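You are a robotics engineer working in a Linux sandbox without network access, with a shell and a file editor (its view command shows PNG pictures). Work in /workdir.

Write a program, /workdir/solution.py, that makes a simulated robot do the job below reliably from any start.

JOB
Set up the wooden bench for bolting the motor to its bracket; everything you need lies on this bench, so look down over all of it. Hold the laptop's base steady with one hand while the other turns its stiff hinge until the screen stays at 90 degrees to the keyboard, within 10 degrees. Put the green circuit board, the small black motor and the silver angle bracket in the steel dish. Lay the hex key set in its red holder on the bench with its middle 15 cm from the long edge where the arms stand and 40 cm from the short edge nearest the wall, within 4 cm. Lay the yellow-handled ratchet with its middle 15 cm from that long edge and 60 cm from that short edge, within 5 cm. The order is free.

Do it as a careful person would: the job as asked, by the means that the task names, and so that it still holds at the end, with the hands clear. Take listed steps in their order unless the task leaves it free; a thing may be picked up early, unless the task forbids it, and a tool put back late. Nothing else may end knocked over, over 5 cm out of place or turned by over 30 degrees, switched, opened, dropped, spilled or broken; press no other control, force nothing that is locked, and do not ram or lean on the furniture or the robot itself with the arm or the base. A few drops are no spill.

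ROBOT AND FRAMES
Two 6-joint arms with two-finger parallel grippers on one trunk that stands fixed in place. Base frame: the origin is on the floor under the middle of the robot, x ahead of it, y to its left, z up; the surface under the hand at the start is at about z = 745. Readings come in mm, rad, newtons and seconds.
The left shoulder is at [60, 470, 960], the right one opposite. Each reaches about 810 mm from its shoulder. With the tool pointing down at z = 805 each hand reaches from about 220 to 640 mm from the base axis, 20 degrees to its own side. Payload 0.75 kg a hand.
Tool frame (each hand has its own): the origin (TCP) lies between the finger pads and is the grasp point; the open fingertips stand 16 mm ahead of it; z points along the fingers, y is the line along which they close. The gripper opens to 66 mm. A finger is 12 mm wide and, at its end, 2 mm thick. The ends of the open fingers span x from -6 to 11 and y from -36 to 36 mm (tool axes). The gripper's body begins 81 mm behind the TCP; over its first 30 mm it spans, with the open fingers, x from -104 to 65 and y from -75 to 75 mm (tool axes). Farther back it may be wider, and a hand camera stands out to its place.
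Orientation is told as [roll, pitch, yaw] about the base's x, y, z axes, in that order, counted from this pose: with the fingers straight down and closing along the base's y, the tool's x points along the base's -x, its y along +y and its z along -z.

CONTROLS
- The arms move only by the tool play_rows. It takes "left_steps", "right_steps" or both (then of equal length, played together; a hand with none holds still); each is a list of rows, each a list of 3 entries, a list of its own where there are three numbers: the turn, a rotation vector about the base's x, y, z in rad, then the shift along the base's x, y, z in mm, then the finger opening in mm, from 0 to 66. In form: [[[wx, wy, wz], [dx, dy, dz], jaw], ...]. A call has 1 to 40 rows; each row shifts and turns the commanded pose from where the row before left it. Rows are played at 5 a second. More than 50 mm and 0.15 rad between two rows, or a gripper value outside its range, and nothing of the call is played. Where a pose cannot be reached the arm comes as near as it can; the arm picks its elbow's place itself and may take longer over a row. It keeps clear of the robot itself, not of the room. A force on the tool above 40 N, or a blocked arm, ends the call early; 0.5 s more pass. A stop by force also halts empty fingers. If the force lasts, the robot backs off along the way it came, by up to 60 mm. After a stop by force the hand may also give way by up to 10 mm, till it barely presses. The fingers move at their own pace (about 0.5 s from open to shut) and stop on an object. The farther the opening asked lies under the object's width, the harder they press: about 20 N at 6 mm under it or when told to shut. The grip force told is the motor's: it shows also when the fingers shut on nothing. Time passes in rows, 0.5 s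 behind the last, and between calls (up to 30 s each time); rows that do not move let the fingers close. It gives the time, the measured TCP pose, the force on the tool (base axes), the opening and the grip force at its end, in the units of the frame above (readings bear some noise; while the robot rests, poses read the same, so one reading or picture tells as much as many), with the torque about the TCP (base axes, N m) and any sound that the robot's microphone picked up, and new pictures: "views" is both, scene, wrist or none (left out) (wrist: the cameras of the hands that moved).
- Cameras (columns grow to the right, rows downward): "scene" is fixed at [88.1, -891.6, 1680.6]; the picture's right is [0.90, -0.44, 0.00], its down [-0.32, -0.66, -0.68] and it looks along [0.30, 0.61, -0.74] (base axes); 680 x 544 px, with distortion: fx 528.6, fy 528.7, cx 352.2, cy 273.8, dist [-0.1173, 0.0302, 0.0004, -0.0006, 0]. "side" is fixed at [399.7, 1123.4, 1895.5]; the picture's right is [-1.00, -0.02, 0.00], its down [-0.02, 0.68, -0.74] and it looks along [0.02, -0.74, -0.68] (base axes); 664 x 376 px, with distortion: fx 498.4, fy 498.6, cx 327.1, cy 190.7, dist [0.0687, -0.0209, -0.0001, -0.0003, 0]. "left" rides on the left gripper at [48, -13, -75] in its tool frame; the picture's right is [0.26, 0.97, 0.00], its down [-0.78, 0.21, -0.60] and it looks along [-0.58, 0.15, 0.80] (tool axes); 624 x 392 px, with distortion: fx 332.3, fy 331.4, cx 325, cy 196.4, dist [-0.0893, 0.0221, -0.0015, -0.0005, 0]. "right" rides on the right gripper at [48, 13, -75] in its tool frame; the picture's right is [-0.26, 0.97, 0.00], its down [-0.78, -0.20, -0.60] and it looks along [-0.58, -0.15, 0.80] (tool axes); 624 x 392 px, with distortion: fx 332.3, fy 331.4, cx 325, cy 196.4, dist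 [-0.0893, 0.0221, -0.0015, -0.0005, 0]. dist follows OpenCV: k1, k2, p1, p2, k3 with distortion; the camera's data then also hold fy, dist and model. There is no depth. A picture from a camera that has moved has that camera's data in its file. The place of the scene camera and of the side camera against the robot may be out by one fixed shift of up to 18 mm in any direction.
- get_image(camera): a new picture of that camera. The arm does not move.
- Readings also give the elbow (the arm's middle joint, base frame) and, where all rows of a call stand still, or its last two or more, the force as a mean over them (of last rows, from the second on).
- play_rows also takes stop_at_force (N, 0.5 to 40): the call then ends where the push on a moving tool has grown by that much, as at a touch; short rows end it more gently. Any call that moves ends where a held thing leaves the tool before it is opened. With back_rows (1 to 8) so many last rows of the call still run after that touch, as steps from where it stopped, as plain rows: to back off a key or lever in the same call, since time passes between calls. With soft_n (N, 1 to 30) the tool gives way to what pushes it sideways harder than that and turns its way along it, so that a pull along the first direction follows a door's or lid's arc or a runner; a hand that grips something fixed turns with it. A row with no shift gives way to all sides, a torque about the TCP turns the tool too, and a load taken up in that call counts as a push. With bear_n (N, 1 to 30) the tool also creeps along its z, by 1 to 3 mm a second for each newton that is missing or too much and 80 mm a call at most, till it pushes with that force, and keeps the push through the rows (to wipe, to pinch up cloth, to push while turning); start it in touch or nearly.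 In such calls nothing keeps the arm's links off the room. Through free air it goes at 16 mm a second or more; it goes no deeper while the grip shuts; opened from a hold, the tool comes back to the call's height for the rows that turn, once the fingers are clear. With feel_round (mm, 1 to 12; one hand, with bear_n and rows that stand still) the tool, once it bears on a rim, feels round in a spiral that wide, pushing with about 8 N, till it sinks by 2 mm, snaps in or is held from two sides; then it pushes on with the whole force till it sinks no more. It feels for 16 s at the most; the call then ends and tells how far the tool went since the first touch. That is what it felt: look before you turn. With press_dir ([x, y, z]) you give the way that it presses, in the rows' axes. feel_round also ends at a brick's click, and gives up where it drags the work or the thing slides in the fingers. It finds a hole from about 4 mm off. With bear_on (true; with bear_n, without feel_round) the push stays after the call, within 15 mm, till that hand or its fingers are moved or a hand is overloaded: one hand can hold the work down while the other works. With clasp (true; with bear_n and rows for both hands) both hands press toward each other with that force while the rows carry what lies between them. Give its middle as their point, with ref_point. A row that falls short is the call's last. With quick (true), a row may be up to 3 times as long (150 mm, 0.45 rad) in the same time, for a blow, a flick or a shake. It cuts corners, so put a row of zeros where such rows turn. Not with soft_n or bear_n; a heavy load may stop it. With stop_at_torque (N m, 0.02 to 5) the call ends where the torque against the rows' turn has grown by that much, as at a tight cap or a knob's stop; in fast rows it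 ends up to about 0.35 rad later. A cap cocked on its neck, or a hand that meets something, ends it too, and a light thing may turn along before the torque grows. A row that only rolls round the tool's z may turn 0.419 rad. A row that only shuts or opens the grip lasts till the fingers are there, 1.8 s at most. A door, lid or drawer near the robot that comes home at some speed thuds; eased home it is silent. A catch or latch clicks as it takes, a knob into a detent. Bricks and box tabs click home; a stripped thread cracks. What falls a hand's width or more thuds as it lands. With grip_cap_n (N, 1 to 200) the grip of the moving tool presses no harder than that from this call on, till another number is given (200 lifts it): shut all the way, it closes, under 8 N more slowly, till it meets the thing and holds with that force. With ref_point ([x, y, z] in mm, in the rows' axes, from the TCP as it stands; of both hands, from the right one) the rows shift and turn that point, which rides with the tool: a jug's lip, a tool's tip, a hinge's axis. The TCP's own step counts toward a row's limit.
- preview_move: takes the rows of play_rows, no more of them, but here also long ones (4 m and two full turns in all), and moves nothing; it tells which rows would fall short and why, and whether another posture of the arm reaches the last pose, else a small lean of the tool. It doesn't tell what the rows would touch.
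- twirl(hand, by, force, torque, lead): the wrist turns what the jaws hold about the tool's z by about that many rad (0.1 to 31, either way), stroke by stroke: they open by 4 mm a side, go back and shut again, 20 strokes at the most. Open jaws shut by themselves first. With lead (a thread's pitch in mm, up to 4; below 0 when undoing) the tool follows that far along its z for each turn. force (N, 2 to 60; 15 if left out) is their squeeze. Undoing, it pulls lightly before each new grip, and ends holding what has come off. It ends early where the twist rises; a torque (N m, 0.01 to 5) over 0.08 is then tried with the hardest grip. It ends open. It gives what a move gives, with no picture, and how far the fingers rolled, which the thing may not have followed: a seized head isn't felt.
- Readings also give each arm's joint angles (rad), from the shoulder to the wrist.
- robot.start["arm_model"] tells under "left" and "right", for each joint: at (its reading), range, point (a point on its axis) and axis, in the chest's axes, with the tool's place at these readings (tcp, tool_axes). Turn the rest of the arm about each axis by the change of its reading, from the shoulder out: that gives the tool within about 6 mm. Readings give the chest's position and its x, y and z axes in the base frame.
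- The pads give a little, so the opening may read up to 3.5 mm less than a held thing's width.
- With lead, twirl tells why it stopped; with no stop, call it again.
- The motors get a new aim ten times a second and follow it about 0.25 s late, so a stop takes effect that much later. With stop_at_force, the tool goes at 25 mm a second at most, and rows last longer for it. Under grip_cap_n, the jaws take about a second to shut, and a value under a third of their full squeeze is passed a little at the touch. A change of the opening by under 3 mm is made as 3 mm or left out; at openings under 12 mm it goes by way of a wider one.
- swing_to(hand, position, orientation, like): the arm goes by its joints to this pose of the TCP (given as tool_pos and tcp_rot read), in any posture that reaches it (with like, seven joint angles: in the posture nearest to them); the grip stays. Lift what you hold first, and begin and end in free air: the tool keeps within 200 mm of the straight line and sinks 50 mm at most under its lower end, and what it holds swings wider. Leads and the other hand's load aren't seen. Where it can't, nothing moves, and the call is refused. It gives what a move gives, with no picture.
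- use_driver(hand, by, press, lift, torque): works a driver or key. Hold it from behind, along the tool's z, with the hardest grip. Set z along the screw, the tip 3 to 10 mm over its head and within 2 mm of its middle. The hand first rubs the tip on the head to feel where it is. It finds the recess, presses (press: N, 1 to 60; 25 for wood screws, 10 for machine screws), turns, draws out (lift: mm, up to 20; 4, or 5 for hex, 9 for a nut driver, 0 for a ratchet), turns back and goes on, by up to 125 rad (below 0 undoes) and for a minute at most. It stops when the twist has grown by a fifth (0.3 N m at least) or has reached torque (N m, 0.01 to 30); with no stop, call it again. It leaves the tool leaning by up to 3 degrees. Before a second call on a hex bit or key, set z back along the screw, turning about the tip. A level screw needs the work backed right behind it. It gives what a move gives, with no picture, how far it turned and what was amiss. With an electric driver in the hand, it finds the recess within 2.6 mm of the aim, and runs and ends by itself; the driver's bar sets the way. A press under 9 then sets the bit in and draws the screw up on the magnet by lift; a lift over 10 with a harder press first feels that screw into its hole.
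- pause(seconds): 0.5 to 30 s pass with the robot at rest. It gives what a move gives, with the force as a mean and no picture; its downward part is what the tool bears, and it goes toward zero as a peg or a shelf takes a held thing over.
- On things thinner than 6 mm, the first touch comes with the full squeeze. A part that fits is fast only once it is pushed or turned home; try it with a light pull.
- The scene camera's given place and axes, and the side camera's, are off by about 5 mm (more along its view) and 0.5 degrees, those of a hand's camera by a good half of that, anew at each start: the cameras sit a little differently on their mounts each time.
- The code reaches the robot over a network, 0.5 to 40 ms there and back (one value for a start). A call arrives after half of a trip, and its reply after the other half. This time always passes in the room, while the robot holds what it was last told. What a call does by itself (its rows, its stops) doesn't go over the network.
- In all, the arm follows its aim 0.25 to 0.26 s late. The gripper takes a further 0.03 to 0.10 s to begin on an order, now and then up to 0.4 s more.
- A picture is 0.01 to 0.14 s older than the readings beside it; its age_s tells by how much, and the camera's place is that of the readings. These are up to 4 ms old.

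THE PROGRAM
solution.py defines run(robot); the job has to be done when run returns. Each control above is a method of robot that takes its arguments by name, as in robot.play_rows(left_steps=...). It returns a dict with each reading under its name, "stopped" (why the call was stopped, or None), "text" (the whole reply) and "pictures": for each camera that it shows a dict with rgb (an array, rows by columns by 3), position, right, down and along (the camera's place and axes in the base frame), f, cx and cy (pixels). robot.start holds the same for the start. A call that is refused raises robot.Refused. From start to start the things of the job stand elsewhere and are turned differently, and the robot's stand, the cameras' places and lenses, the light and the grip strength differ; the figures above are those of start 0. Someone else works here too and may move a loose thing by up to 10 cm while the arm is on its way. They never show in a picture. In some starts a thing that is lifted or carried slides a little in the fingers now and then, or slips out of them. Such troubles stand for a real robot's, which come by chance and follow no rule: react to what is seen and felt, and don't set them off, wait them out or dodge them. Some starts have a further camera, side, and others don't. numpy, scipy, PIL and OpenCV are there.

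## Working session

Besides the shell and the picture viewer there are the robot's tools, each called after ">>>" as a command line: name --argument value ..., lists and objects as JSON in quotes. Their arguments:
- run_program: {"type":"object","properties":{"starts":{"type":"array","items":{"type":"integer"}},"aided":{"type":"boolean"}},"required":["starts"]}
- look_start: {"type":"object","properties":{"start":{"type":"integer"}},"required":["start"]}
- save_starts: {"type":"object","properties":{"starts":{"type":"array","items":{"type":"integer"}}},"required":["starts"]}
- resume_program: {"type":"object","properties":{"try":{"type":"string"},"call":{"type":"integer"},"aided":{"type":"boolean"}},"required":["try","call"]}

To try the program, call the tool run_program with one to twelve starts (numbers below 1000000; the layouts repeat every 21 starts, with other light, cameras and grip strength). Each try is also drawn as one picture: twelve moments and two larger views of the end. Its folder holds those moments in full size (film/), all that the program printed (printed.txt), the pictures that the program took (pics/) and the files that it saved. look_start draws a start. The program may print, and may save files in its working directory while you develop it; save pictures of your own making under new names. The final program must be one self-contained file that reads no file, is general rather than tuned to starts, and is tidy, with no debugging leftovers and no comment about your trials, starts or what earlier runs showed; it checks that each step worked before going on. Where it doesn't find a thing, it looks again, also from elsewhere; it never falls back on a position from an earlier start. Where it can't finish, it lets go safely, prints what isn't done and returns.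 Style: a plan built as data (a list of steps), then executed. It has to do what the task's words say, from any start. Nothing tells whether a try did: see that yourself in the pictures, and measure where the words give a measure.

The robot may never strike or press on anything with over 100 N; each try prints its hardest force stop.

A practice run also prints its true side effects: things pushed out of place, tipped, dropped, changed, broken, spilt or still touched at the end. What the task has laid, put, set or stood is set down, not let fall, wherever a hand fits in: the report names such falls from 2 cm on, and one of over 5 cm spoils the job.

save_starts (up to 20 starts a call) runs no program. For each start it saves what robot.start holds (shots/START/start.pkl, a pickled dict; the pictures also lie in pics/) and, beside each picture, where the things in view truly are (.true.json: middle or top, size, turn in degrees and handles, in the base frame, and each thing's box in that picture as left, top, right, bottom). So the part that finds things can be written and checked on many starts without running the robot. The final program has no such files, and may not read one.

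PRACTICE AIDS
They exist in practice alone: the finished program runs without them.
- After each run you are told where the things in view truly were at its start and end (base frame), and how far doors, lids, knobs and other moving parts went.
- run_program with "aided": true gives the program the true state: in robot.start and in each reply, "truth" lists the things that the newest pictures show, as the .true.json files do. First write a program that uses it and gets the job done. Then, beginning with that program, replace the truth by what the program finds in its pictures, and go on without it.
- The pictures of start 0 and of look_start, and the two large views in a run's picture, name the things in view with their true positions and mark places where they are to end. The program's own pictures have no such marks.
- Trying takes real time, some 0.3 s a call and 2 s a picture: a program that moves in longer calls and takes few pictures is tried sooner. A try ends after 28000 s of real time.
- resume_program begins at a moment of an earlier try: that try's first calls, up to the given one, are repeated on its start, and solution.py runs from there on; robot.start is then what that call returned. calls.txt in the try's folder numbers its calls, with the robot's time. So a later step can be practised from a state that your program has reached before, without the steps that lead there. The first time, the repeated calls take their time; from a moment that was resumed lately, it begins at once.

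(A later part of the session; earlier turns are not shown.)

>>> run_program --starts '[212,213,214,215,216,217,218,219,220,222]'

```text
start 212: the program ran to its end; ended at 540 s after 192 calls; force stops 0; side effects: none; picture: runs/024_start212/film.png
truly, at the start (base frame, mm): laptop middle [715.0, -204.0, 754.0], turned -94.0 degrees; laptop lid middle [519.0, -191.0, 857.0], turned to 130.3 degrees (shut 0.0, open 135.0); driver board middle [357.0, -182.0, 754.0], turned 80.0 degrees; steel parts dish middle [553.0, 153.0, 767.0], turned 111.0 degrees; stepper motor middle [450.0, -321.0, 774.0], turned 113.0 degrees; angle bracket middle [505.0, -254.0, 760.0], turned 92.0 degrees; hex key set middle [343.0, 40.0, 759.0], turned -52.0 degrees; ratchet middle [325.0, -471.0, 761.0], turned 165.0 degrees
truly, at the end (base frame, mm): laptop middle [715.0, -204.0, 754.0], turned -94.0 degrees; laptop lid middle [596.0, -196.0, 887.0], turned to 89.5 degrees (shut 0.0, open 135.0); driver board middle [552.0, 149.0, 758.0], turned 102.0 degrees; steel parts dish middle [555.0, 151.0, 767.0], turned 112.0 degrees; stepper motor middle [585.0, 157.0, 779.0], turned -78.0 degrees; angle bracket middle [529.0, 135.0, 777.0], turned 17.0 degrees; hex key set middle [407.0, -98.0, 759.0], turned -75.0 degrees; packing bench top [575.0, -225.0, 745.0], turned -90.0 degrees; ratchet middle [399.0, -306.0, 761.0], turned -150.0 degrees
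truly, parts that move: laptop lid turns from 0 (shut) to 135 (open) degrees: 130.3 at the start, 89.5 to 130.5 on the way, 89.5 at the end; laptop power button slides from 0 (shut) to 2 (open) mm: -0 at the start, -0 to -0 on the way, -0 at the end

start 213: the program ran to its end; ended at 462 s after 154 calls; force stops 0; side effects: none; picture: runs/024_start213/film.png
truly, at the start (base frame, mm): laptop middle [695.0, -172.0, 754.0], turned -8.0 degrees; laptop lid middle [667.0, -367.0, 857.0], turned to 130.3 degrees (shut 0.0, open 135.0); driver board middle [402.0, 41.0, 754.0], turned -158.0 degrees; steel parts dish middle [391.0, 235.0, 767.0], turned -157.0 degrees; stepper motor middle [459.0, -267.0, 774.0], turned 68.0 degrees; angle bracket middle [450.0, -91.0, 760.0], turned -25.0 degrees; hex key set middle [274.0, 43.0, 759.0], turned -154.0 degrees; packing bench top [525.0, -125.0, 745.0], turned -90.0 degrees; ratchet middle [475.0, -532.0, 761.0], turned -70.0 degrees
truly, at the end (base frame, mm): laptop middle [695.0, -172.0, 754.0], turned -8.0 degrees; laptop lid middle [677.0, -295.0, 886.0], turned to 91.8 degrees (shut 0.0, open 135.0); driver board middle [390.0, 228.0, 758.0], turned 104.0 degrees; steel parts dish middle [396.0, 232.0, 767.0], turned -158.0 degrees; stepper motor middle [424.0, 236.0, 779.0], turned 13.0 degrees; angle bracket middle [384.0, 215.0, 782.0], turned 13.0 degrees; hex key set middle [349.0, -5.0, 759.0], turned -61.0 degrees; packing bench top [525.0, -125.0, 745.0], turned -90.0 degrees; ratchet middle [354.0, -208.0, 761.0], turned -134.0 degrees
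truly, parts that move: laptop lid turns from 0 (shut) to 135 (open) degrees: 130.3 at the start, 91.7 to 130.6 on the way, 91.8 at the end; laptop power button slides from 0 (shut) to 2 (open) mm: -0 at the start, -0 to -0 on the way, -0 at the end

start 214: the program ran to its end; ended at 521 s after 178 calls; force stops 0; side effects: none; picture: runs/024_start214/film.png
truly, at the start (base frame, mm): laptop middle [669.0, -113.0, 754.0], turned -8.0 degrees; laptop lid middle [641.0, -308.0, 857.0], turned to 130.3 degrees (shut 0.0, open 135.0); driver board middle [370.0, 81.0, 754.0], turned -39.0 degrees; steel parts dish middle [548.0, 253.0, 767.0], turned 147.0 degrees; stepper motor middle [375.0, -264.0, 774.0], turned -124.0 degrees; angle bracket middle [390.0, -163.0, 760.0], turned 70.0 degrees; hex key set middle [230.0, 274.0, 759.0], turned -74.0 degrees; packing bench top [525.0, -75.0, 745.0], turned -90.0 degrees; ratchet middle [391.0, -413.0, 761.0], turned 38.0 degrees; laptop power button middle [506.0, -191.0, 764.0], slid to -0.0 (shut 0.0, open 2.0)
truly, at the end (base frame, mm): laptop middle [669.0, -113.0, 754.0], turned -8.0 degrees; laptop lid middle [652.0, -233.0, 886.0], turned to 90.3 degrees (shut 0.0, open 135.0); driver board middle [547.0, 238.0, 760.0], turned 0.0 degrees; steel parts dish middle [548.0, 251.0, 767.0], turned 148.0 degrees; stepper motor middle [551.0, 279.0, 779.0], turned -179.0 degrees; angle bracket middle [553.0, 230.0, 784.0], turned 91.0 degrees; hex key set middle [352.0, 49.0, 759.0], turned 51.0 degrees; packing bench top [525.0, -75.0, 745.0], turned -90.0 degrees; ratchet middle [354.0, -148.0, 761.0], turned 60.0 degrees
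truly, parts that move: laptop lid turns from 0 (shut) to 135 (open) degrees: 130.3 at the start, 90.3 to 130.6 on the way, 90.3 at the end; laptop power button slides from 0 (shut) to 2 (open) mm: -0 at the start, -0 to -0 on the way, -0 at the end
put the motor in the dish: the motor lies otherwise than planned
put the motor in the dish: the motor lies otherwise than planned

start 215: the program ran to its end; ended at 415 s after 134 calls; force stops 0; side effects: none; picture: runs/024_start215/film.png
truly, at the start (base frame, mm): laptop middle [665.0, 128.0, 754.0], turned -10.0 degrees; laptop lid middle [633.0, -66.0, 857.0], turned to 130.3 degrees (shut 0.0, open 135.0); driver board middle [384.0, 286.0, 754.0], turned -28.0 degrees; steel parts dish middle [513.0, 389.0, 767.0], turned -92.0 degrees; stepper motor middle [422.0, 36.0, 774.0], turned -77.0 degrees; angle bracket middle [381.0, -30.0, 760.0], turned 102.0 degrees; hex key set middle [260.0, 225.0, 759.0], turned 54.0 degrees; packing bench top [525.0, 25.0, 745.0], turned -90.0 degrees; ratchet middle [501.0, -353.0, 761.0], turned 103.0 degrees
truly, at the end (base frame, mm): laptop middle [665.0, 128.0, 754.0], turned -10.0 degrees; laptop lid middle [645.0, 10.0, 887.0], turned to 89.5 degrees (shut 0.0, open 135.0); driver board middle [514.0, 372.0, 760.0], turned -1.0 degrees; steel parts dish middle [515.0, 385.0, 767.0], turned -91.0 degrees; stepper motor middle [515.0, 415.0, 779.0], turned -1.0 degrees; angle bracket middle [518.0, 365.0, 784.0], turned 90.0 degrees; hex key set middle [358.0, 138.0, 759.0], turned 59.0 degrees; packing bench top [525.0, 25.0, 745.0], turned -90.0 degrees; ratchet middle [356.0, -50.0, 761.0], turned -44.0 degrees
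truly, parts that move: laptop lid turns from 0 (shut) to 135 (open) degrees: 130.3 at the start, 89.5 to 130.6 on the way, 89.5 at the end; laptop power button slides from 0 (shut) to 2 (open) mm: -0 at the start, -0 to -0 on the way, -0 at the end

start 216: the program ran to its end; ended at 452 s after 134 calls; force stops 0; side effects: none; picture: runs/024_start216/film.png
truly, at the start (base frame, mm): laptop middle [606.0, -140.0, 754.0], turned -90.0 degrees; laptop lid middle [409.0, -141.0, 857.0], turned to 130.3 degrees (shut 0.0, open 135.0); driver board middle [288.0, 7.0, 754.0], turned 90.0 degrees; steel parts dish middle [481.0, 279.0, 767.0], turned 2.0 degrees; stepper motor middle [331.0, -82.0, 774.0], turned -132.0 degrees; angle bracket middle [358.0, 11.0, 760.0], turned 2.0 degrees; hex key set middle [265.0, 230.0, 759.0], turned 175.0 degrees; packing bench top [525.0, -75.0, 745.0], turned -90.0 degrees; ratchet middle [394.0, -325.0, 761.0], turned 65.0 degrees
truly, at the end (base frame, mm): laptop middle [606.0, -140.0, 754.0], turned -90.0 degrees; laptop lid middle [477.0, -141.0, 886.0], turned to 94.0 degrees (shut 0.0, open 135.0); driver board middle [490.0, 261.0, 760.0], turned -164.0 degrees; steel parts dish middle [487.0, 273.0, 767.0], turned 3.0 degrees; stepper motor middle [477.0, 298.0, 779.0], turned 15.0 degrees; angle bracket middle [498.0, 239.0, 783.0], turned -73.0 degrees; hex key set middle [352.0, 44.0, 759.0], turned -89.0 degrees; packing bench top [525.0, -75.0, 745.0], turned -90.0 degrees; ratchet middle [355.0, -149.0, 761.0], turned -61.0 degrees
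truly, parts that move: laptop lid turns from 0 (shut) to 135 (open) degrees: 130.3 at the start, 94 to 130.5 on the way, 94 at the end; laptop power button slides from 0 (shut) to 2 (open) mm: -0 at the start, -0 to -0 on the way, -0 at the end

start 217: the program ran to its end; ended at 520 s after 172 calls; force stops 0; side effects: none; picture: runs/024_start217/film.png
truly, at the start (base frame, mm): laptop middle [630.0, -130.0, 754.0], turned -90.0 degrees; laptop lid middle [433.0, -130.0, 857.0], turned to 130.3 degrees (shut 0.0, open 135.0); driver board middle [252.0, -52.0, 754.0], turned 36.0 degrees; steel parts dish middle [538.0, 217.0, 767.0], turned -126.0 degrees; stepper motor middle [364.0, -269.0, 774.0], turned 94.0 degrees; angle bracket middle [393.0, -179.0, 760.0], turned 128.0 degrees; hex key set middle [290.0, 147.0, 759.0], turned -101.0 degrees; packing bench top [525.0, -125.0, 745.0], turned -90.0 degrees; ratchet middle [435.0, -386.0, 761.0], turned 151.0 degrees
truly, at the end (base frame, mm): laptop middle [630.0, -130.0, 754.0], turned -90.0 degrees; laptop lid middle [506.0, -130.0, 886.0], turned to 91.9 degrees (shut 0.0, open 135.0); driver board middle [535.0, 204.0, 760.0], turned 150.0 degrees; steel parts dish middle [539.0, 215.0, 767.0], turned -126.0 degrees; stepper motor middle [556.0, 236.0, 780.0], turned 59.0 degrees; angle bracket middle [537.0, 199.0, 784.0], turned 150.0 degrees; hex key set middle [350.0, -8.0, 759.0], turned -105.0 degrees; packing bench top [525.0, -125.0, 745.0], turned -90.0 degrees; ratchet middle [353.0, -203.0, 761.0], turned -46.0 degrees
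truly, parts that move: laptop lid turns from 0 (shut) to 135 (open) degrees: 130.3 at the start, 91.9 to 130.5 on the way, 91.9 at the end; laptop power button slides from 0 (shut) to 2 (open) mm: -0 at the start, -0 to -0 on the way, -0 at the end

start 218: the program ran to its end; ended at 498 s after 176 calls; force stops 0; side effects: none; picture: runs/024_start218/film.png
truly, at the start (base frame, mm): laptop middle [702.0, -234.0, 754.0], turned -93.0 degrees; laptop lid middle [506.0, -223.0, 857.0], turned to 130.3 degrees (shut 0.0, open 135.0); driver board middle [418.0, -27.0, 754.0], turned 92.0 degrees; steel parts dish middle [430.0, 197.0, 767.0], turned -10.0 degrees; stepper motor middle [479.0, -345.0, 774.0], turned 59.0 degrees; angle bracket middle [354.0, -226.0, 760.0], turned 48.0 degrees; hex key set middle [289.0, 110.0, 759.0], turned 111.0 degrees; packing bench top [525.0, -175.0, 745.0], turned -90.0 degrees; ratchet middle [299.0, -422.0, 761.0], turned -56.0 degrees
truly, at the end (base frame, mm): laptop middle [702.0, -234.0, 754.0], turned -93.0 degrees; laptop lid middle [579.0, -227.0, 886.0], turned to 91.0 degrees (shut 0.0, open 135.0); driver board middle [421.0, 199.0, 758.0], turned 61.0 degrees; steel parts dish middle [431.0, 194.0, 767.0], turned -8.0 degrees; stepper motor middle [455.0, 177.0, 779.0], turned -122.0 degrees; angle bracket middle [420.0, 193.0, 782.0], turned 60.0 degrees; hex key set middle [355.0, -52.0, 759.0], turned -91.0 degrees; packing bench top [525.0, -175.0, 745.0], turned -90.0 degrees; ratchet middle [357.0, -250.0, 761.0], turned -46.0 degrees
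truly, parts that move: laptop lid turns from 0 (shut) to 135 (open) degrees: 130.3 at the start, 91 to 130.5 on the way, 91 at the end; laptop power button slides from 0 (shut) to 2 (open) mm: -0 at the start, -0 to -0 on the way, -0 at the end

start 219: the program ran to its end; ended at 449 s after 135 calls; force stops 1, the hardest at 40 N; side effects: none; picture: runs/024_start219/film.png
truly, at the start (base frame, mm): laptop middle [647.0, 103.0, 754.0], turned -8.0 degrees; laptop lid middle [621.0, -92.0, 857.0], turned to 130.3 degrees (shut 0.0, open 135.0); driver board middle [293.0, 289.0, 754.0], turned -25.0 degrees; steel parts dish middle [461.0, 428.0, 767.0], turned 164.0 degrees; stepper motor middle [270.0, -109.0, 774.0], turned -16.0 degrees; angle bracket middle [225.0, 86.0, 760.0], turned 166.0 degrees; hex key set middle [286.0, 430.0, 759.0], turned -97.0 degrees; packing bench top [475.0, 75.0, 745.0], turned -90.0 degrees; ratchet middle [488.0, -273.0, 761.0], turned 3.0 degrees; laptop power button middle [485.0, 24.0, 764.0], slid to -0.0 (shut 0.0, open 2.0)
truly, at the end (base frame, mm): laptop middle [647.0, 103.0, 754.0], turned -8.0 degrees; laptop lid middle [631.0, -17.0, 886.0], turned to 90.2 degrees (shut 0.0, open 135.0); driver board middle [449.0, 432.0, 758.0], turned 62.0 degrees; steel parts dish middle [458.0, 427.0, 767.0], turned 167.0 degrees; stepper motor middle [483.0, 413.0, 779.0], turned 59.0 degrees; angle bracket middle [451.0, 432.0, 782.0], turned 60.0 degrees; hex key set middle [301.0, 189.0, 759.0], turned 89.0 degrees; packing bench top [475.0, 75.0, 745.0], turned -90.0 degrees; ratchet middle [307.0, 1.0, 761.0], turned 60.0 degrees
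truly, parts that move: laptop lid turns from 0 (shut) to 135 (open) degrees: 130.3 at the start, 90.2 to 130.6 on the way, 90.2 at the end; laptop power button slides from 0 (shut) to 2 (open) mm: -0 at the start, -0 to -0 on the way, -0 at the end

start 220: the program ran to its end; ended at 526 s after 177 calls; force stops 0; side effects: none; picture: runs/024_start220/film.png
truly, at the start (base frame, mm): laptop middle [606.0, -92.0, 754.0], turned -174.0 degrees; laptop lid middle [587.0, 104.0, 857.0], turned to 130.3 degrees (shut 0.0, open 135.0); driver board middle [223.0, -11.0, 754.0], turned -136.0 degrees; steel parts dish middle [461.0, 178.0, 767.0], turned -89.0 degrees; stepper motor middle [225.0, -223.0, 774.0], turned -35.0 degrees; angle bracket middle [360.0, -81.0, 760.0], turned -163.0 degrees; hex key set middle [254.0, 214.0, 759.0], turned -17.0 degrees; packing bench top [475.0, -125.0, 745.0], turned -90.0 degrees; ratchet middle [281.0, -356.0, 761.0], turned -36.0 degrees
truly, at the end (base frame, mm): laptop middle [606.0, -92.0, 754.0], turned -174.0 degrees; laptop lid middle [594.0, 31.0, 886.0], turned to 91.4 degrees (shut 0.0, open 135.0); driver board middle [481.0, 176.0, 760.0], turned -90.0 degrees; steel parts dish middle [468.0, 176.0, 767.0], turned -87.0 degrees; stepper motor middle [439.0, 175.0, 778.0], turned 180.0 degrees; angle bracket middle [498.0, 170.0, 785.0], turned -1.0 degrees; hex key set middle [305.0, 0.0, 759.0], turned 90.0 degrees; packing bench top [475.0, -125.0, 745.0], turned -90.0 degrees; ratchet middle [302.0, -195.0, 761.0], turned 59.0 degrees
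truly, parts that move: laptop lid turns from 0 (shut) to 135 (open) degrees: 130.3 at the start, 91.4 to 130.7 on the way, 91.4 at the end; laptop power button slides from 0 (shut) to 2 (open) mm: -0 at the start, -0 to -0 on the way, -0 at the end
put the motor in the dish: the motor lies otherwise than planned

start 222: the program ran to its end; ended at 517 s after 175 calls; force stops 0; side effects: none; picture: runs/024_start222/film.png
truly, at the start (base frame, mm): laptop middle [668.0, -111.0, 754.0], turned -4.0 degrees; laptop lid middle [654.0, -307.0, 857.0], turned to 130.3 degrees (shut 0.0, open 135.0); driver board middle [297.0, 40.0, 754.0], turned -2.0 degrees; steel parts dish middle [484.0, 144.0, 767.0], turned -123.0 degrees; stepper motor middle [214.0, -81.0, 774.0], turned -6.0 degrees; angle bracket middle [399.0, -101.0, 760.0], turned -116.0 degrees; hex key set middle [313.0, 181.0, 759.0], turned 111.0 degrees; packing bench top [475.0, -25.0, 745.0], turned -90.0 degrees; ratchet middle [257.0, -375.0, 761.0], turned -109.0 degrees
truly, at the end (base frame, mm): laptop middle [668.0, -111.0, 754.0], turned -4.0 degrees; laptop lid middle [660.0, -232.0, 886.0], turned to 90.3 degrees (shut 0.0, open 135.0); driver board middle [485.0, 139.0, 758.0], turned -49.0 degrees; steel parts dish middle [488.0, 146.0, 767.0], turned -126.0 degrees; stepper motor middle [510.0, 164.0, 779.0], turned 135.0 degrees; angle bracket middle [484.0, 130.0, 782.0], turned 45.0 degrees; hex key set middle [307.0, 91.0, 759.0], turned 90.0 degrees; packing bench top [475.0, -25.0, 745.0], turned -90.0 degrees; ratchet middle [306.0, -100.0, 761.0], turned 121.0 degrees
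truly, parts that move: laptop lid turns from 0 (shut) to 135 (open) degrees: 130.3 at the start, 90.3 to 130.6 on the way, 90.3 at the end; laptop power button slides from 0 (shut) to 2 (open) mm: -0 at the start, -0 to -0 on the way, -0 at the end
put the motor in the dish: the motor lies otherwise than planned
```

View /workdir/runs/024_start216/film.png

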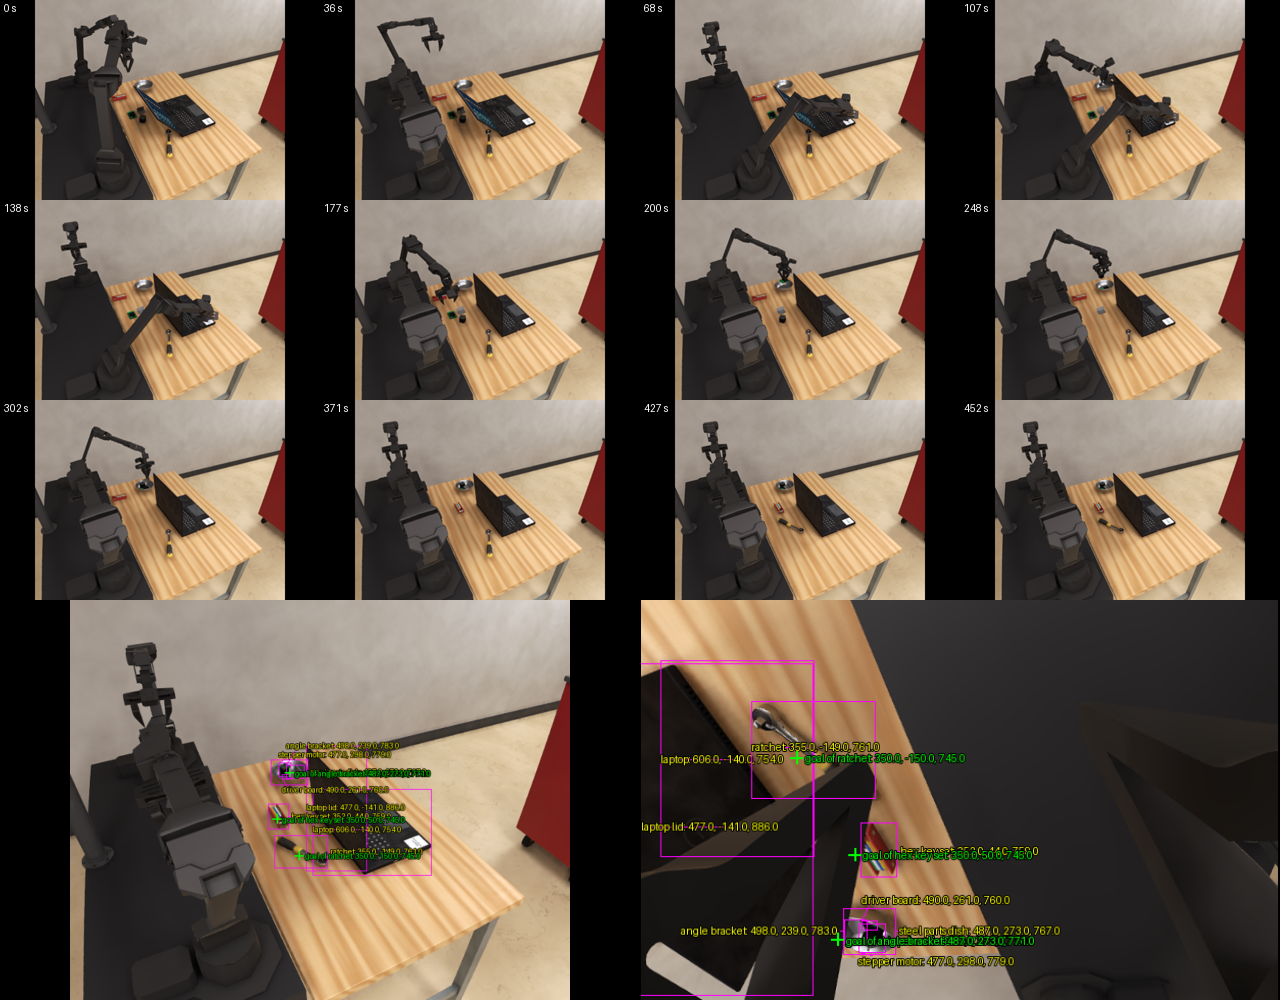

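```bash
cd /workdir && ls runs/024_start216 runs/024_start216/film && ls runs/024_start216/pics | tail -8 && sed -n 420,900p solution.py
```

```text
runs/024_start216:
calls.txt
film
film.png
pics
printed.txt
solution.py

runs/024_start216/film:
00_0s.png
01_36s.png
02_68s.png
03_107s.png
04_138s.png
05_177s.png
06_200s.png
07_248s.png
08_302s.png
09_371s.png
10_427s.png
11_452s.png
155_scene.json
155_scene.png
156_side.json
156_side.png
157_scene.json
157_scene.png
158_side.json
158_side.png
        self.marks = self.marks[free]
        self.pixels = view.project(points[free])
        self.blur = MODEL_ERROR * view.picture["f"] / length(points[free] - eye)
        self.weights = 1 / (1 + self.blur ** 2) / max(1, free.sum() / 12)     # neighbouring marks err alike
        along = view.project(self.world(0.5)) - self.pixels
        self.across = along[:, ::-1] * [1, -1] / (length(along)[:, None] + 1e-9)

    def world(self, ahead=0.0):
        local, pose = self.marks[:, :3] + ahead * self.marks[:, 3:6], self.thing.pose
        (origin, axes), (hinge, lid) = frame(pose), lid_frame(pose, pose[LID])
        return np.where(self.marks[:, 6:] > 0, hinge + local @ lid.T, origin + local @ axes.T)

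    def slopes(self, items):
        """How the marks' pixels move with each entry (first axis) of these items' poses."""
        slopes = []
        for item in items:
            pose = item.pose
            for item.pose in pose + 1e-4 * np.eye(len(pose)):
                bears = item in (self.thing, self.view.mount, self.view.fault)
                slopes.append(self.view.project(self.world()) if bears else self.pixels)
            item.pose = pose
        return 1e4 * (np.array(slopes) - self.pixels)

    def match(self, reach):
        """How far across each mark the strongest near edge lies, and how clear that edge is."""
        steps = np.arange(-reach - 1, reach + 1.1, 0.5)
        pixels = self.pixels[:, None] + steps[:, None] * self.across[:, None]
        tones, shown = self.view.sample(self.view.tones, pixels), self.view.shows(pixels)
        rise = length(tones[:, 4:] - tones[:, :-4]) * (shown[:, 4:] & shown[:, :-4])
        peak = rise[:, 1:-1] * (rise[:, 1:-1] >= np.maximum(rise[:, 2:], rise[:, :-2]))
        best = (np.sqrt(peak) * np.exp(-0.7 * (steps[3:-3] / reach) ** 2)).argmax(1)
        rows = np.arange(len(best))
        before, top, after = (rise[rows, best + k] for k in range(3))
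        between = (0.25 * (before - after) / np.minimum(before - 2 * top + after, -1e-3)).clip(-0.25, 0.25)
        return steps[best + 3] + between, ((peak[rows, best] - 0.5) / 1.5).clip(0, 1)

    def hits(self):
        """For each mark, how surely the picture has an edge just there."""
        misses, trust = self.match(3)
        return trust * (np.abs(misses) < 1.5)


def outlines(views, things, among):
    every = [Outline(view, thing, among) for view in views for thing in things]
    return [outline for outline in every if len(outline.marks)]


def edge_hits(views, things, among):
    return np.hstack([np.zeros(5)] + [outline.hits() for outline in outlines(views, things, among)])


def sharpness(views, things, among):
    """The share of these things' edges that the pictures bear out."""
    return edge_hits(views, things, among).mean()


class Belief:
    """The settled poses of things, cameras and arms, and the covariance of their errors."""

    def __init__(self, spreads):
        self.means, self.covariance = {}, np.zeros((0, 0))
        for item, spread in spreads.items():
            self.admit(item, np.diag(spread ** 2))

    def entries(self, item):
        return np.array([one is item for one in self.means for _ in one.pose], bool)

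    def admit(self, item, covariance):
        self.drop(item)
        self.means[item] = item.pose.copy()
        self.covariance = block_diag(self.covariance, covariance)

    def drop(self, item):
        keep = ~self.entries(item)
        self.covariance = self.covariance[keep][:, keep]
        self.means.pop(item, None)

    def loosen(self, item, spreads):
        entries = self.entries(item)
        self.covariance[entries, entries] += spreads ** 2

    @property
    def root(self):
        return np.linalg.cholesky(self.covariance + 1e-10 * np.eye(len(self.covariance)))

    @property
    def offsets(self):
        """How far the poses are just now from the settled ones."""
        return np.hstack([item.pose - mean for item, mean in self.means.items()])

    def move_to(self, offsets):
        for item, mean in self.means.items():
            item.pose = mean + offsets[self.entries(item)]

    def revert(self):
        self.move_to(0 * self.offsets)

    def align(self, views, things, among):
        """Tries the three ways in which the poses are least sure, and goes where most edges meet."""
        seen = outlines(views, things, among)
        if sum(len(outline.marks) for outline in seen) < 10:
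            return
        slopes = [np.tensordot(self.root.T, outline.slopes(self.means), 1) for outline in seen]
        across = np.hstack([(slope * outline.across).sum(2) for slope, outline in zip(slopes, seen)])
        ways, sizes, _ = np.linalg.svd(across / np.sqrt(across.shape[1]), full_matrices=False)
        shares = grid(*[np.linspace(-2.6, 2.6, 2 * min(int(size / 1.6) + 1, 13) + 1) for size in sizes[:3]])
        shares = shares[length(shares) < 3]
        strength = np.full(len(shares), 1e-3)
        for slope, outline in zip(slopes, seen):
            view, soft = outline.view, blur(outline.view.tones, 1.5)
            pixels = np.float32(outline.pixels + np.tensordot(shares, np.tensordot(ways[:, :3].T, slope, 1), 1))
            one, other = (pixels + np.float32(side * outline.across) for side in (2.5, -2.5))
            rise = length(view.sample(soft, one) - view.sample(soft, other))
            strength += (rise.clip(max=4) * (view.shows(one) & view.shows(other))).sum(1)
        best = shares[(strength * (1 - 0.015 * length(shares) ** 2)).argmax()]
        self.move_to(self.offsets + self.root @ ways[:, :3] @ best)

    def fit(self, views, things, among, reaches, least=0.0):
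        """Fits the poses to the edges; keeps them, and says so, if this share of the edges is met."""
        root = self.root
        information = unit = np.eye(len(root))
        for reach in reaches:
            seen = outlines(views, things, among)
            if not seen:
                break
            misses, trust = np.hstack([outline.match(np.hypot(reach, outline.blur.mean())) for outline in seen])
            stray = np.hypot(reach / 4, np.hstack([outline.blur for outline in seen]) / 2)
            slopes = np.hstack([(outline.slopes(self.means) * outline.across).sum(2) for outline in seen])
            slopes = slopes.T @ root
            weights = trust = trust * np.hstack([outline.weights for outline in seen])
            gone = np.linalg.solve(root, self.offsets)
            for _ in range(5):
                information = slopes.T * weights @ slopes + unit
                step = np.linalg.solve(information, slopes.T * weights @ misses - gone)
                weights = trust / (1 + ((misses - slopes @ step) / stray) ** 2)
            self.move_to(root @ (gone + step))
        if least and sharpness(views, things, among) < least:
            self.revert()
            return False
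        self.means = {item: item.pose.copy() for item in self.means}
        self.covariance = root @ np.linalg.solve(information, root.T)
        return True


def finger_contrast(view):
    """For each of the MOUNT_SHIFTS, how clearly the open fingers stand out where they should."""
    origin, axes = view.carrier()
    marks = np.vstack([np.linspace(a, b, 10) for a, b in zip(FINGER_OUTLINE, FINGER_OUTLINE[1:])])
    marks = np.vstack([marks, marks * [1, -1, 1, 1, -1, 1]])
    moved = marks[:, :3] - (MOUNT_SHIFTS - view.mount.pose[3:])[:, None]
    sides = (view.project(origin + (moved + depth * marks[:, 3:]) @ axes.T) for depth in (0.5, -0.5))
    inside, outside = (view.sample(view.tones.mean(2), pixels) for pixels in sides)
    return (outside - inside).clip(0, 3).mean(1)


def plan_points(low, counts, step):
    x, y = np.meshgrid(*(low[k] + step * np.arange(counts[k]) for k in (0, 1)), indexing="ij")
    return np.dstack([x, y, np.full(x.shape, BENCH_Z)])


def scores(view, trials, known, step, shifts):
    """How well trial things (first axis), moved by up to `shifts` steps, suit the colours."""
    eye, _ = view.camera()
    shape, middle = trials[0].shape, trials[0].pose[:2]
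    corners = np.vstack([origin + part.corners @ axes.T for trial in trials for part in shape.parts
                         for origin, axes in [trial.frame_of(part)]])
    flat = (eye + (corners - eye) * (eye[2] - BENCH_Z) / (eye[2] - corners[:, 2:]).clip(60))[:, :2]
    flat = flat.clip(middle - 650, middle + 650)
    low = flat.min(0) - 5 * step
    counts = (np.ptp(flat, axis=0) / step).astype(int) + 11
    points = plan_points(low, counts, step).reshape(-1, 3)
    window = plan_points(low - shifts * step, counts + 2 * shifts, step)
    pixels = view.project(window)
    shown = view.shows(pixels)
    for other in known:
        covered = np.isfinite(other.met(window[shown], eye, 2.5).min(0))
        shown[shown] = (covered | (shape is LAPTOP)) if other.shape is BENCH else ~covered
    around = FLOOR if shape is BENCH else BARE
    colours = np.array([part.colour for part in shape.parts])
    maps = {colour: view.sample(view.evidence[colour], pixels) * shown for colour in {*colours, around}}
    fits, areas = [], []
    for trial in trials:
        met = trial.met(points, eye)
        body = np.isfinite(met.min(0)).reshape(counts)
        painted = np.where(body, colours[met.argmin(0)].reshape(counts), -1)
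        painted[(cv2.dilate(np.uint8(body), np.ones((7, 7))) > 0) & ~body] = around
        areas.append(body.sum() + 1)
        fits.append(sum(cv2.matchTemplate(image, np.float32(painted == colour), cv2.TM_CCORR)
                        for colour, image in maps.items()))
    return np.array(fits) / np.mean(areas)


def search(views, shape, poses, known, step, reach, count=1):
    """The things (with their fit) that suit the colours best, within reach of these poses."""
    trials = [Thing(shape, pose) for pose in poses]
    shifts = (np.broadcast_to(reach, 2) / step).astype(int)
    fits, found = sum(scores(view, trials, known, step, shifts) for view in views), []
    for _ in range(count):
        k, i, j = np.unravel_index(fits.argmax(), fits.shape)
        found.append((fits[k, i, j], Thing(shape, poses[k] + np.r_[step * ([i, j] - shifts), 0, 0, 0])))
        apart = int(40 / step)
        fits[:, max(i - apart, 0):i + apart, max(j - apart, 0):j + apart] = -9
    return found


def varied(pose, yaws, lids=(0,)):
    return pose + grid([0], [0], [0], rad(yaws), rad(lids))


def leeway(shape, mm):
    """Spreads for the pose of a thing that stands on the bench, known to about so many mm."""
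    return mm * np.array([1, 1, 0, 0.01 * (shape is not DISH), 0.015 * (shape is LAPTOP)])


# The size of a cell, and the turns and lid angles that a first search tries.
SEARCHES = {BENCH.name: (12, range(-60, 61, 4), [0]),
            LAPTOP.name: (11, range(0, 360, 10), [60, 95, 130]),
            DISH.name: (5, [0], [0]),
            RATCHET.name: (4, range(0, 360, 10), [0])}


def locate(views, shape, middle, reach, known):
    """The best matches (fit, thing), in their order, for a shape within reach of (x, y, lift)."""
    step, yaws, lids = SEARCHES.get(shape.name, (3.5, range(0, shape.period, 15), [0]))
    rough = search(views, shape, varied(np.r_[middle, 0, 0], yaws, lids), known, step, reach, 4)
    turns = np.linspace(-0.8, 0.8, 7) * np.ptp(yaws[:2]) if len(yaws) > 1 else [0]
    tilts = np.arange(-15, 16, 7.5) if shape is LAPTOP else [0]
    return sorted((search(views, shape, varied(thing.pose, turns, tilts), known, 0.55 * step, 5 * step)[0]
                   for fit, thing in rough if fit >= min(rough[0][0], 0.5 * rough[0][0])),
                  key=itemgetter(0), reverse=True)


def likeliest(views, shape, poses, known):
    """The thing at the pose that suits colours and edges best; in doubt, one near the first."""
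    trials, step = [Thing(shape, pose) for pose in poses], 6 if shape is LAPTOP else 3
    merit = sum(scores(view, trials, known, step, np.zeros(2, int))[:, 0, 0] for view in views)
    merit += [0.0015 * (edge_hits(views, [trial], known + [trial]) - 0.4).sum() for trial in trials]
    return trials[(merit + 0.03 * (np.abs(poses - poses[0]) < leeway(shape, 5) + 1e-6).sum(1)).argmax()]


def credit(views, fit, thing, known):
    """A match's merit by colours and edges together; it cannot lie where something else does."""
    clash = thing.gap_to([one for other in known if other.shape is not BENCH for one in other.solids()]) < 1
    return fit + sum(0.7 * sharpness([view], [thing], known + [thing]) - 0.3 * clash for view in views)


def recognise(view, expected, reach, known):
    """The best match (merit, thing) in a close picture; in doubt, one where the thing was expected."""
    shape, (eye, _) = expected.shape, view.camera()
    matches = locate([view], shape, expected.pose[:3], reach, known)[:1]
    flips = range(0, shape.period, 90 if shape is BRACKET else 180)[1:]
    turns = [0] if shape is DISH else range(-18, 19, 6)
    for pose in [*varied(matches[0][1].pose, flips), expected.pose]:
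        matches += search([view], shape, varied(pose, turns), known, 2, 20)
    matches += search([view], shape, [expected.pose], known, 2, 0)
    merits = []
    for fit, thing in matches:
        floating = Belief({thing: leeway(shape, 8) + 5 * np.eye(5)[LIFT]})
        floating.fit([view], [thing], known + [thing], (9, 6, 4, 3))
        edges = sharpness([view], [thing], known + [thing])
        merit = min(fit + 0.7 * edges, (fit + 0.7 * edges) * ramp(edges, 0.15, 0.3))
        ray = frame(thing.pose)[0] - eye
        thing.pose[:3] += ray * (expected.pose[LIFT] - thing.pose[LIFT]) / ray[2]
        thing.pose[LIFT] = expected.pose[LIFT]
        merits.append((merit + 0.3 * ramp(-length(thing.pose[:2] - expected.pose[:2]), -60, -5), thing))
    return max(merits, key=itemgetter(0))
# ------------------------------------------------------------------ the arms

UPPER_ARM, FOREARM, WRIST_TO_TCP, FINGERTIP = 305.9, 300.0, 199.8, 16.0
UPPER_ARM_BEND = 0.1974
STRETCH = 596.0                 # farthest that the wrist is sent from the shoulder
JOINT_LOW = np.array([-2.0, -1.7, 0.1, -2.6, 0.22, -2.95])    # the wrist stays bent one way
JOINT_HIGH = np.array([2.0, 1.19, 3.0, 2.6, 2.14, 2.95])
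JOINT_SWEEP = np.array([500.0, 500.0, 400.0, 150.0, 200.0, 90.0])     # mm of travel per rad
JOINT_PLAY = np.array([3, 16, 10, 3, 6, 3]) / 1000     # a moving joint trails its aim by this
PARKED = np.array([1.62, -0.55, 2.05, 0.0, 1.64, 0.0])     # over the platform, out of the cameras' way
USUAL_POSTURES = np.array([[0, 0, 1.5, 0, 1.7, 0], [0.9, 0.5, 1.1, 0, 1.5, 0]])
FAULT_SPREAD = np.array([0.04, 0.04, 0.04, 0.09, 0.05, 0.05, 7, 7, 4])
FAULT_DRIFT = np.repeat([0.0025, 1.0], [6, 3])             # from one picture to the next
OPEN, SHUT, EMPTY = 66.0, 0.0, 0.6      # fingers that shut on nothing read less than EMPTY
NO_LOAD = np.zeros((0, 4))

# One finger as balls (x, outward, z, radius), from its sections (z, x from, x to, thickness).
FINGER = np.array([(x, thick / 2, z, thick / 2)
                   for z, x0, x1, thick in ((14, -3, 9, 4), (7, -6, 10, 6), (0, -10, 12, 8),
                                            (-10, -14, 14, 12), (-20, -18, 17, 16),
                                            (-33, -24, 22, 21), (-47, -30, 26, 25),
                                            (-62, -24, 24, 25))
                   for x in np.linspace(x0 + thick / 2, x1 - thick / 2, 3)]
                  + [(x, 28, -66, 15) for x in (-8, 0, 8)])
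FINGER_BALLS = 2 * len(FINGER)
# Rail, housing, wrist and camera mounts as balls (x, y, z, radius), with a safety margin.
PALM = np.array([(0, y, -84, 26) for y in np.linspace(-58, 58, 6)]
                + [(0, 0, -110, 36), (0, 0, -140, 38), (0, 0, -170, 40), (0, 0, -200, 44),
                   (-80, -14, -108, 33), (-80, 14, -108, 33), (-45, 0, -118, 22),
                   (54, -12, -83, 22), (54, 12, -83, 22), (30, 0, -86, 16)], float)


def cheapest_path(cost, is_clear):
    """The nodes that lead from node 0 to node 1 by clear links; None if no such path is found."""
    is_clear = cache(is_clear)
    for _ in range(6 * len(cost)):
        total, before = dijkstra(cost, indices=0, return_predecessors=True)
        if np.isinf(total[1]):
            break
        path = [1]
        while path[0] != 0:
            path.insert(0, before[path[0]])
        blocked = next((link for link in zip(path, path[1:]) if not is_clear(*link)), None)
        if not blocked:
            return path
        cost[blocked] = cost[blocked[::-1]] = 0
    return None


class Arm:
    """Kinematics of one arm. Joint angles are as read; poses are true ones, if not said otherwise."""

    def __init__(self, side):
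        self.side = side
        self.sign = 1 if side == "right" else -1
        self.shoulder = np.array([60.0, -470.0 * self.sign, 960.0])
        self.fault = Error(9)           # of the six joint readings, and of the shoulder's place
        self.load = NO_LOAD             # balls of the held thing, in tool axes
        self.failures = []              # tool poses at which taking a thing has not worked

    def fault_covariance(self):
        """The joints may be well out, but only so that the TCP keeps near its reading."""
        information = np.diag(1 / FAULT_SPREAD ** 2)
        for joints in USUAL_POSTURES:
            slopes = 1e4 * (self.forward(joints + 1e-4 * np.eye(6))[0] - self.forward(joints)[0])
            information[:6, :6] += slopes @ slopes.T / 7.0 ** 2
        return np.linalg.inv(information)

    def forward(self, joints):
        """Pose of the tool and place of the elbow, as they would be read at these joint angles."""
        waist, lift, bend, roll, pitch, spin = np.moveaxis(joints, -1, 0)
        base = about(2, self.sign * waist)
        elbow = self.shoulder + UPPER_ARM * (base @ about(1, lift + UPPER_ARM_BEND))[..., 2]
        forearm = base @ about(1, lift + bend)
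        rot = forearm @ about(2, self.sign * roll) @ about(1, pitch) @ about(2, self.sign * spin)
        return elbow + FOREARM * forearm[..., 2] + WRIST_TO_TCP * rot[..., 2], rot, elbow

    def true_pose(self, joints):
        pos, rot, _ = self.forward(joints + self.fault.pose[:6])
        return pos + self.fault.pose[6:], rot

    def solve(self, pos, rot):
        """Joint angles for poses, and the room left to the limits in mm (below 0: too far)."""
        wrist = pos - WRIST_TO_TCP * rot[..., 2] - self.shoulder - self.fault.pose[6:]
        out, high, far = length(wrist[..., :2]), wrist[..., 2], length(wrist)
        cosine = (UPPER_ARM ** 2 + far ** 2 - FOREARM ** 2) / (2 * UPPER_ARM * far)
        upper = np.arctan2(out, high) - np.arccos(cosine.clip(-1, 1))
        fore = np.arctan2(out - UPPER_ARM * np.sin(upper), high - UPPER_ARM * np.cos(upper))
        rest = inverse(about(2, heading(wrist)) @ about(1, fore)) @ rot
        joints = np.stack([self.sign * heading(wrist), upper - UPPER_ARM_BEND,
                           fore - upper + UPPER_ARM_BEND, self.sign * heading(rest[..., 2]),
                           np.arccos(rest[..., 2, 2].clip(-1, 1)),
                           self.sign * np.arctan2(rest[..., 2, 1], -rest[..., 2, 0])], -1) - self.fault.pose[:6]
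        slack = np.minimum(joints - JOINT_LOW, JOINT_HIGH - joints).min(-1)
        return joints, np.minimum(150 * slack, STRETCH - far)

    def tool_balls(self, jaw):
        fingers = [(FINGER + [0, jaw / 2, 0, 0]) * [1, side, 1, 1] for side in (1, -1)]
        return np.vstack(fingers + [self.load, PALM])

    def balls(self, joints, jaw):
        """Middles and radii of balls that cover fingers, load, hand and arm, in that order."""
        pos, rot = self.true_pose(joints)
        elbow = self.forward(joints)[2]
        tool = self.tool_balls(jaw)
        wrist = pos - WRIST_TO_TCP * rot[..., 2]
        links = ([wrist + (elbow - wrist) * t for t in np.linspace(0.12, 1, 8)]
                 + [elbow + (self.shoulder - elbow) * t for t in (0.2, 0.4, 0.6)])
        middles = np.concatenate([pos[..., None, :] + tool[:, :3] @ inverse(rot),
                                  np.stack(links, -2)], -2)
        return middles, np.r_[tool[:, 3], 42, 42, 40, 36, 36, 40, 48, 52, 60, 52, 46]

    def gaps(self, joints, jaw, solids):
        middles, radii = self.balls(joints, jaw)
        return distance(middles, solids) - radii

    def clearance(self, joints, jaw, solids):
        return self.gaps(joints, jaw, solids).min(-1)

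    def as_solids(self, joints, jaw):
        middles, radii = self.balls(joints, jaw)
        keep = np.r_[np.arange(1, FINGER_BALLS, 3), np.arange(FINGER_BALLS, len(radii))]
        return [Solid(middles[i], np.eye(3), np.zeros(3), radii[i] + 12) for i in keep]

    def exposure(self, joints, solids):
        """How much worse it is to carry a thing here than low over the bare bench."""
        pos = self.forward(joints)[0]
        covered = distance(pos * [1, 1, 0] + (BENCH_Z + 30) * UP, solids, 28) < 28
        return (pos[..., 2] - BENCH_Z - 70).clip(0) / 50 + 2 * covered

    def route(self, start, goal, jaw, solids, margin=22.0):
        """Corner points of a short path through joint space that keeps clear of the solids."""
        def room(joints):
            """Clearance beyond the margin, which shrinks toward ends that lie in tight places."""
            away = np.abs(joints[:, None] - ends) @ JOINT_SWEEP
            wanted = np.minimum(margin, (at_ends - 1.5 + 0.08 * away).min(1))
            return self.clearance(joints, jaw, solids) - wanted

        def is_clear(a, b):
            return room(np.linspace(a, b, 2 + int(np.abs(b - a) @ JOINT_SWEEP / 18))).min() > 0

        ends = np.array([start, goal])
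        at_ends = self.clearance(ends, jaw, solids)
        if at_ends[1] < -8:
            raise Trouble(f"something is where the {self.side} hand is to go")
        if not len(self.load) and is_clear(start, goal):
            return list(ends)
        rng = np.random.default_rng(0)
        for count, stray in ((140, 90), (260, 200)):
            pos, rot = self.true_pose(start + (goal - start) * rng.uniform(-0.2, 1.2, (count, 1)).clip(0, 1))
            pos += stray * rng.uniform(0.2, 1, (count, 1)) * rng.normal([0, 0, 0.8], [1, 1, 0.7], (count, 3))
            nodes = self.solve(pos, rot)[0].clip(JOINT_LOW, JOINT_HIGH)
            nodes = np.vstack([ends, nodes[room(nodes) > 0]])
            cost = length((nodes[:, None] - nodes) * JOINT_SWEEP)
            if len(self.load):
                cost *= 1 + self.exposure(np.linspace(nodes[:, None], nodes, 9)[1::2], solids).mean(0)
            path = cheapest_path(cost + 60, lambda a, b: is_clear(nodes[a], nodes[b]))
            if path:
                return list(nodes[path])
        raise Trouble(f"no clear way for the {self.side} hand")


class Hand(Arm):
    """An arm of the robot itself: moves it and keeps its newest readings."""

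    def __init__(self, robot, side, readings):
        super().__init__(side)
        self.robot = robot
        self.readings = readings        # shared by both hands
        self.mount = Error(6)           # of its camera
        self.mount_merit = -0.01 * length(MOUNT_SHIFTS / [2.5, 2.5, 3.5]) ** 2
        self.jaw = OPEN
        self.held = 0.0                 # the opening at which the load was gripped
        self.lag = np.zeros(6)          # how far each joint's aim lies from its reading

    def reading(self, name):
        return np.array(self.readings[f"{self.side}_{name}"], float)

    @property
    def joints(self):
        return np.delete(self.reading("joint angles"), 2)

    @property
    def read_pose(self):
        rot = Rotation.from_euler("xyz", self.reading("tcp_rot")).as_matrix() @ TOOL_DOWN
        return self.reading("tool_pos"), rot

    @property
    def pose(self):
        return self.true_pose(self.joints)

    @property
    def width(self):
        return float(self.reading("grip_width"))

    def play(self, rows, **options):
        """Plays rows of (turn, shift); returns why they were stopped, or None."""
        rows = [[np.asarray(w, float).tolist(), np.asarray(d, float).tolist(), float(self.jaw)]
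                for w, d in rows]
        for first in range(0, len(rows), 40):
            try:
                reply = self.robot.play_rows(**{f"{self.side}_steps": rows[first:first + 40]},
                                             **options)
            except self.robot.Refused as refusal:
                raise Trouble(f"the {self.side} hand's move was refused: {refusal}")
            self.readings.update(reply)
            if reply["stopped"]:
                return reply["stopped"]
        return None

    def rest(self, rows=1, **options):
        return self.play([(np.zeros(3), np.zeros(3))] * rows, **options)

    def grip(self, jaw):
        self.jaw = jaw
```

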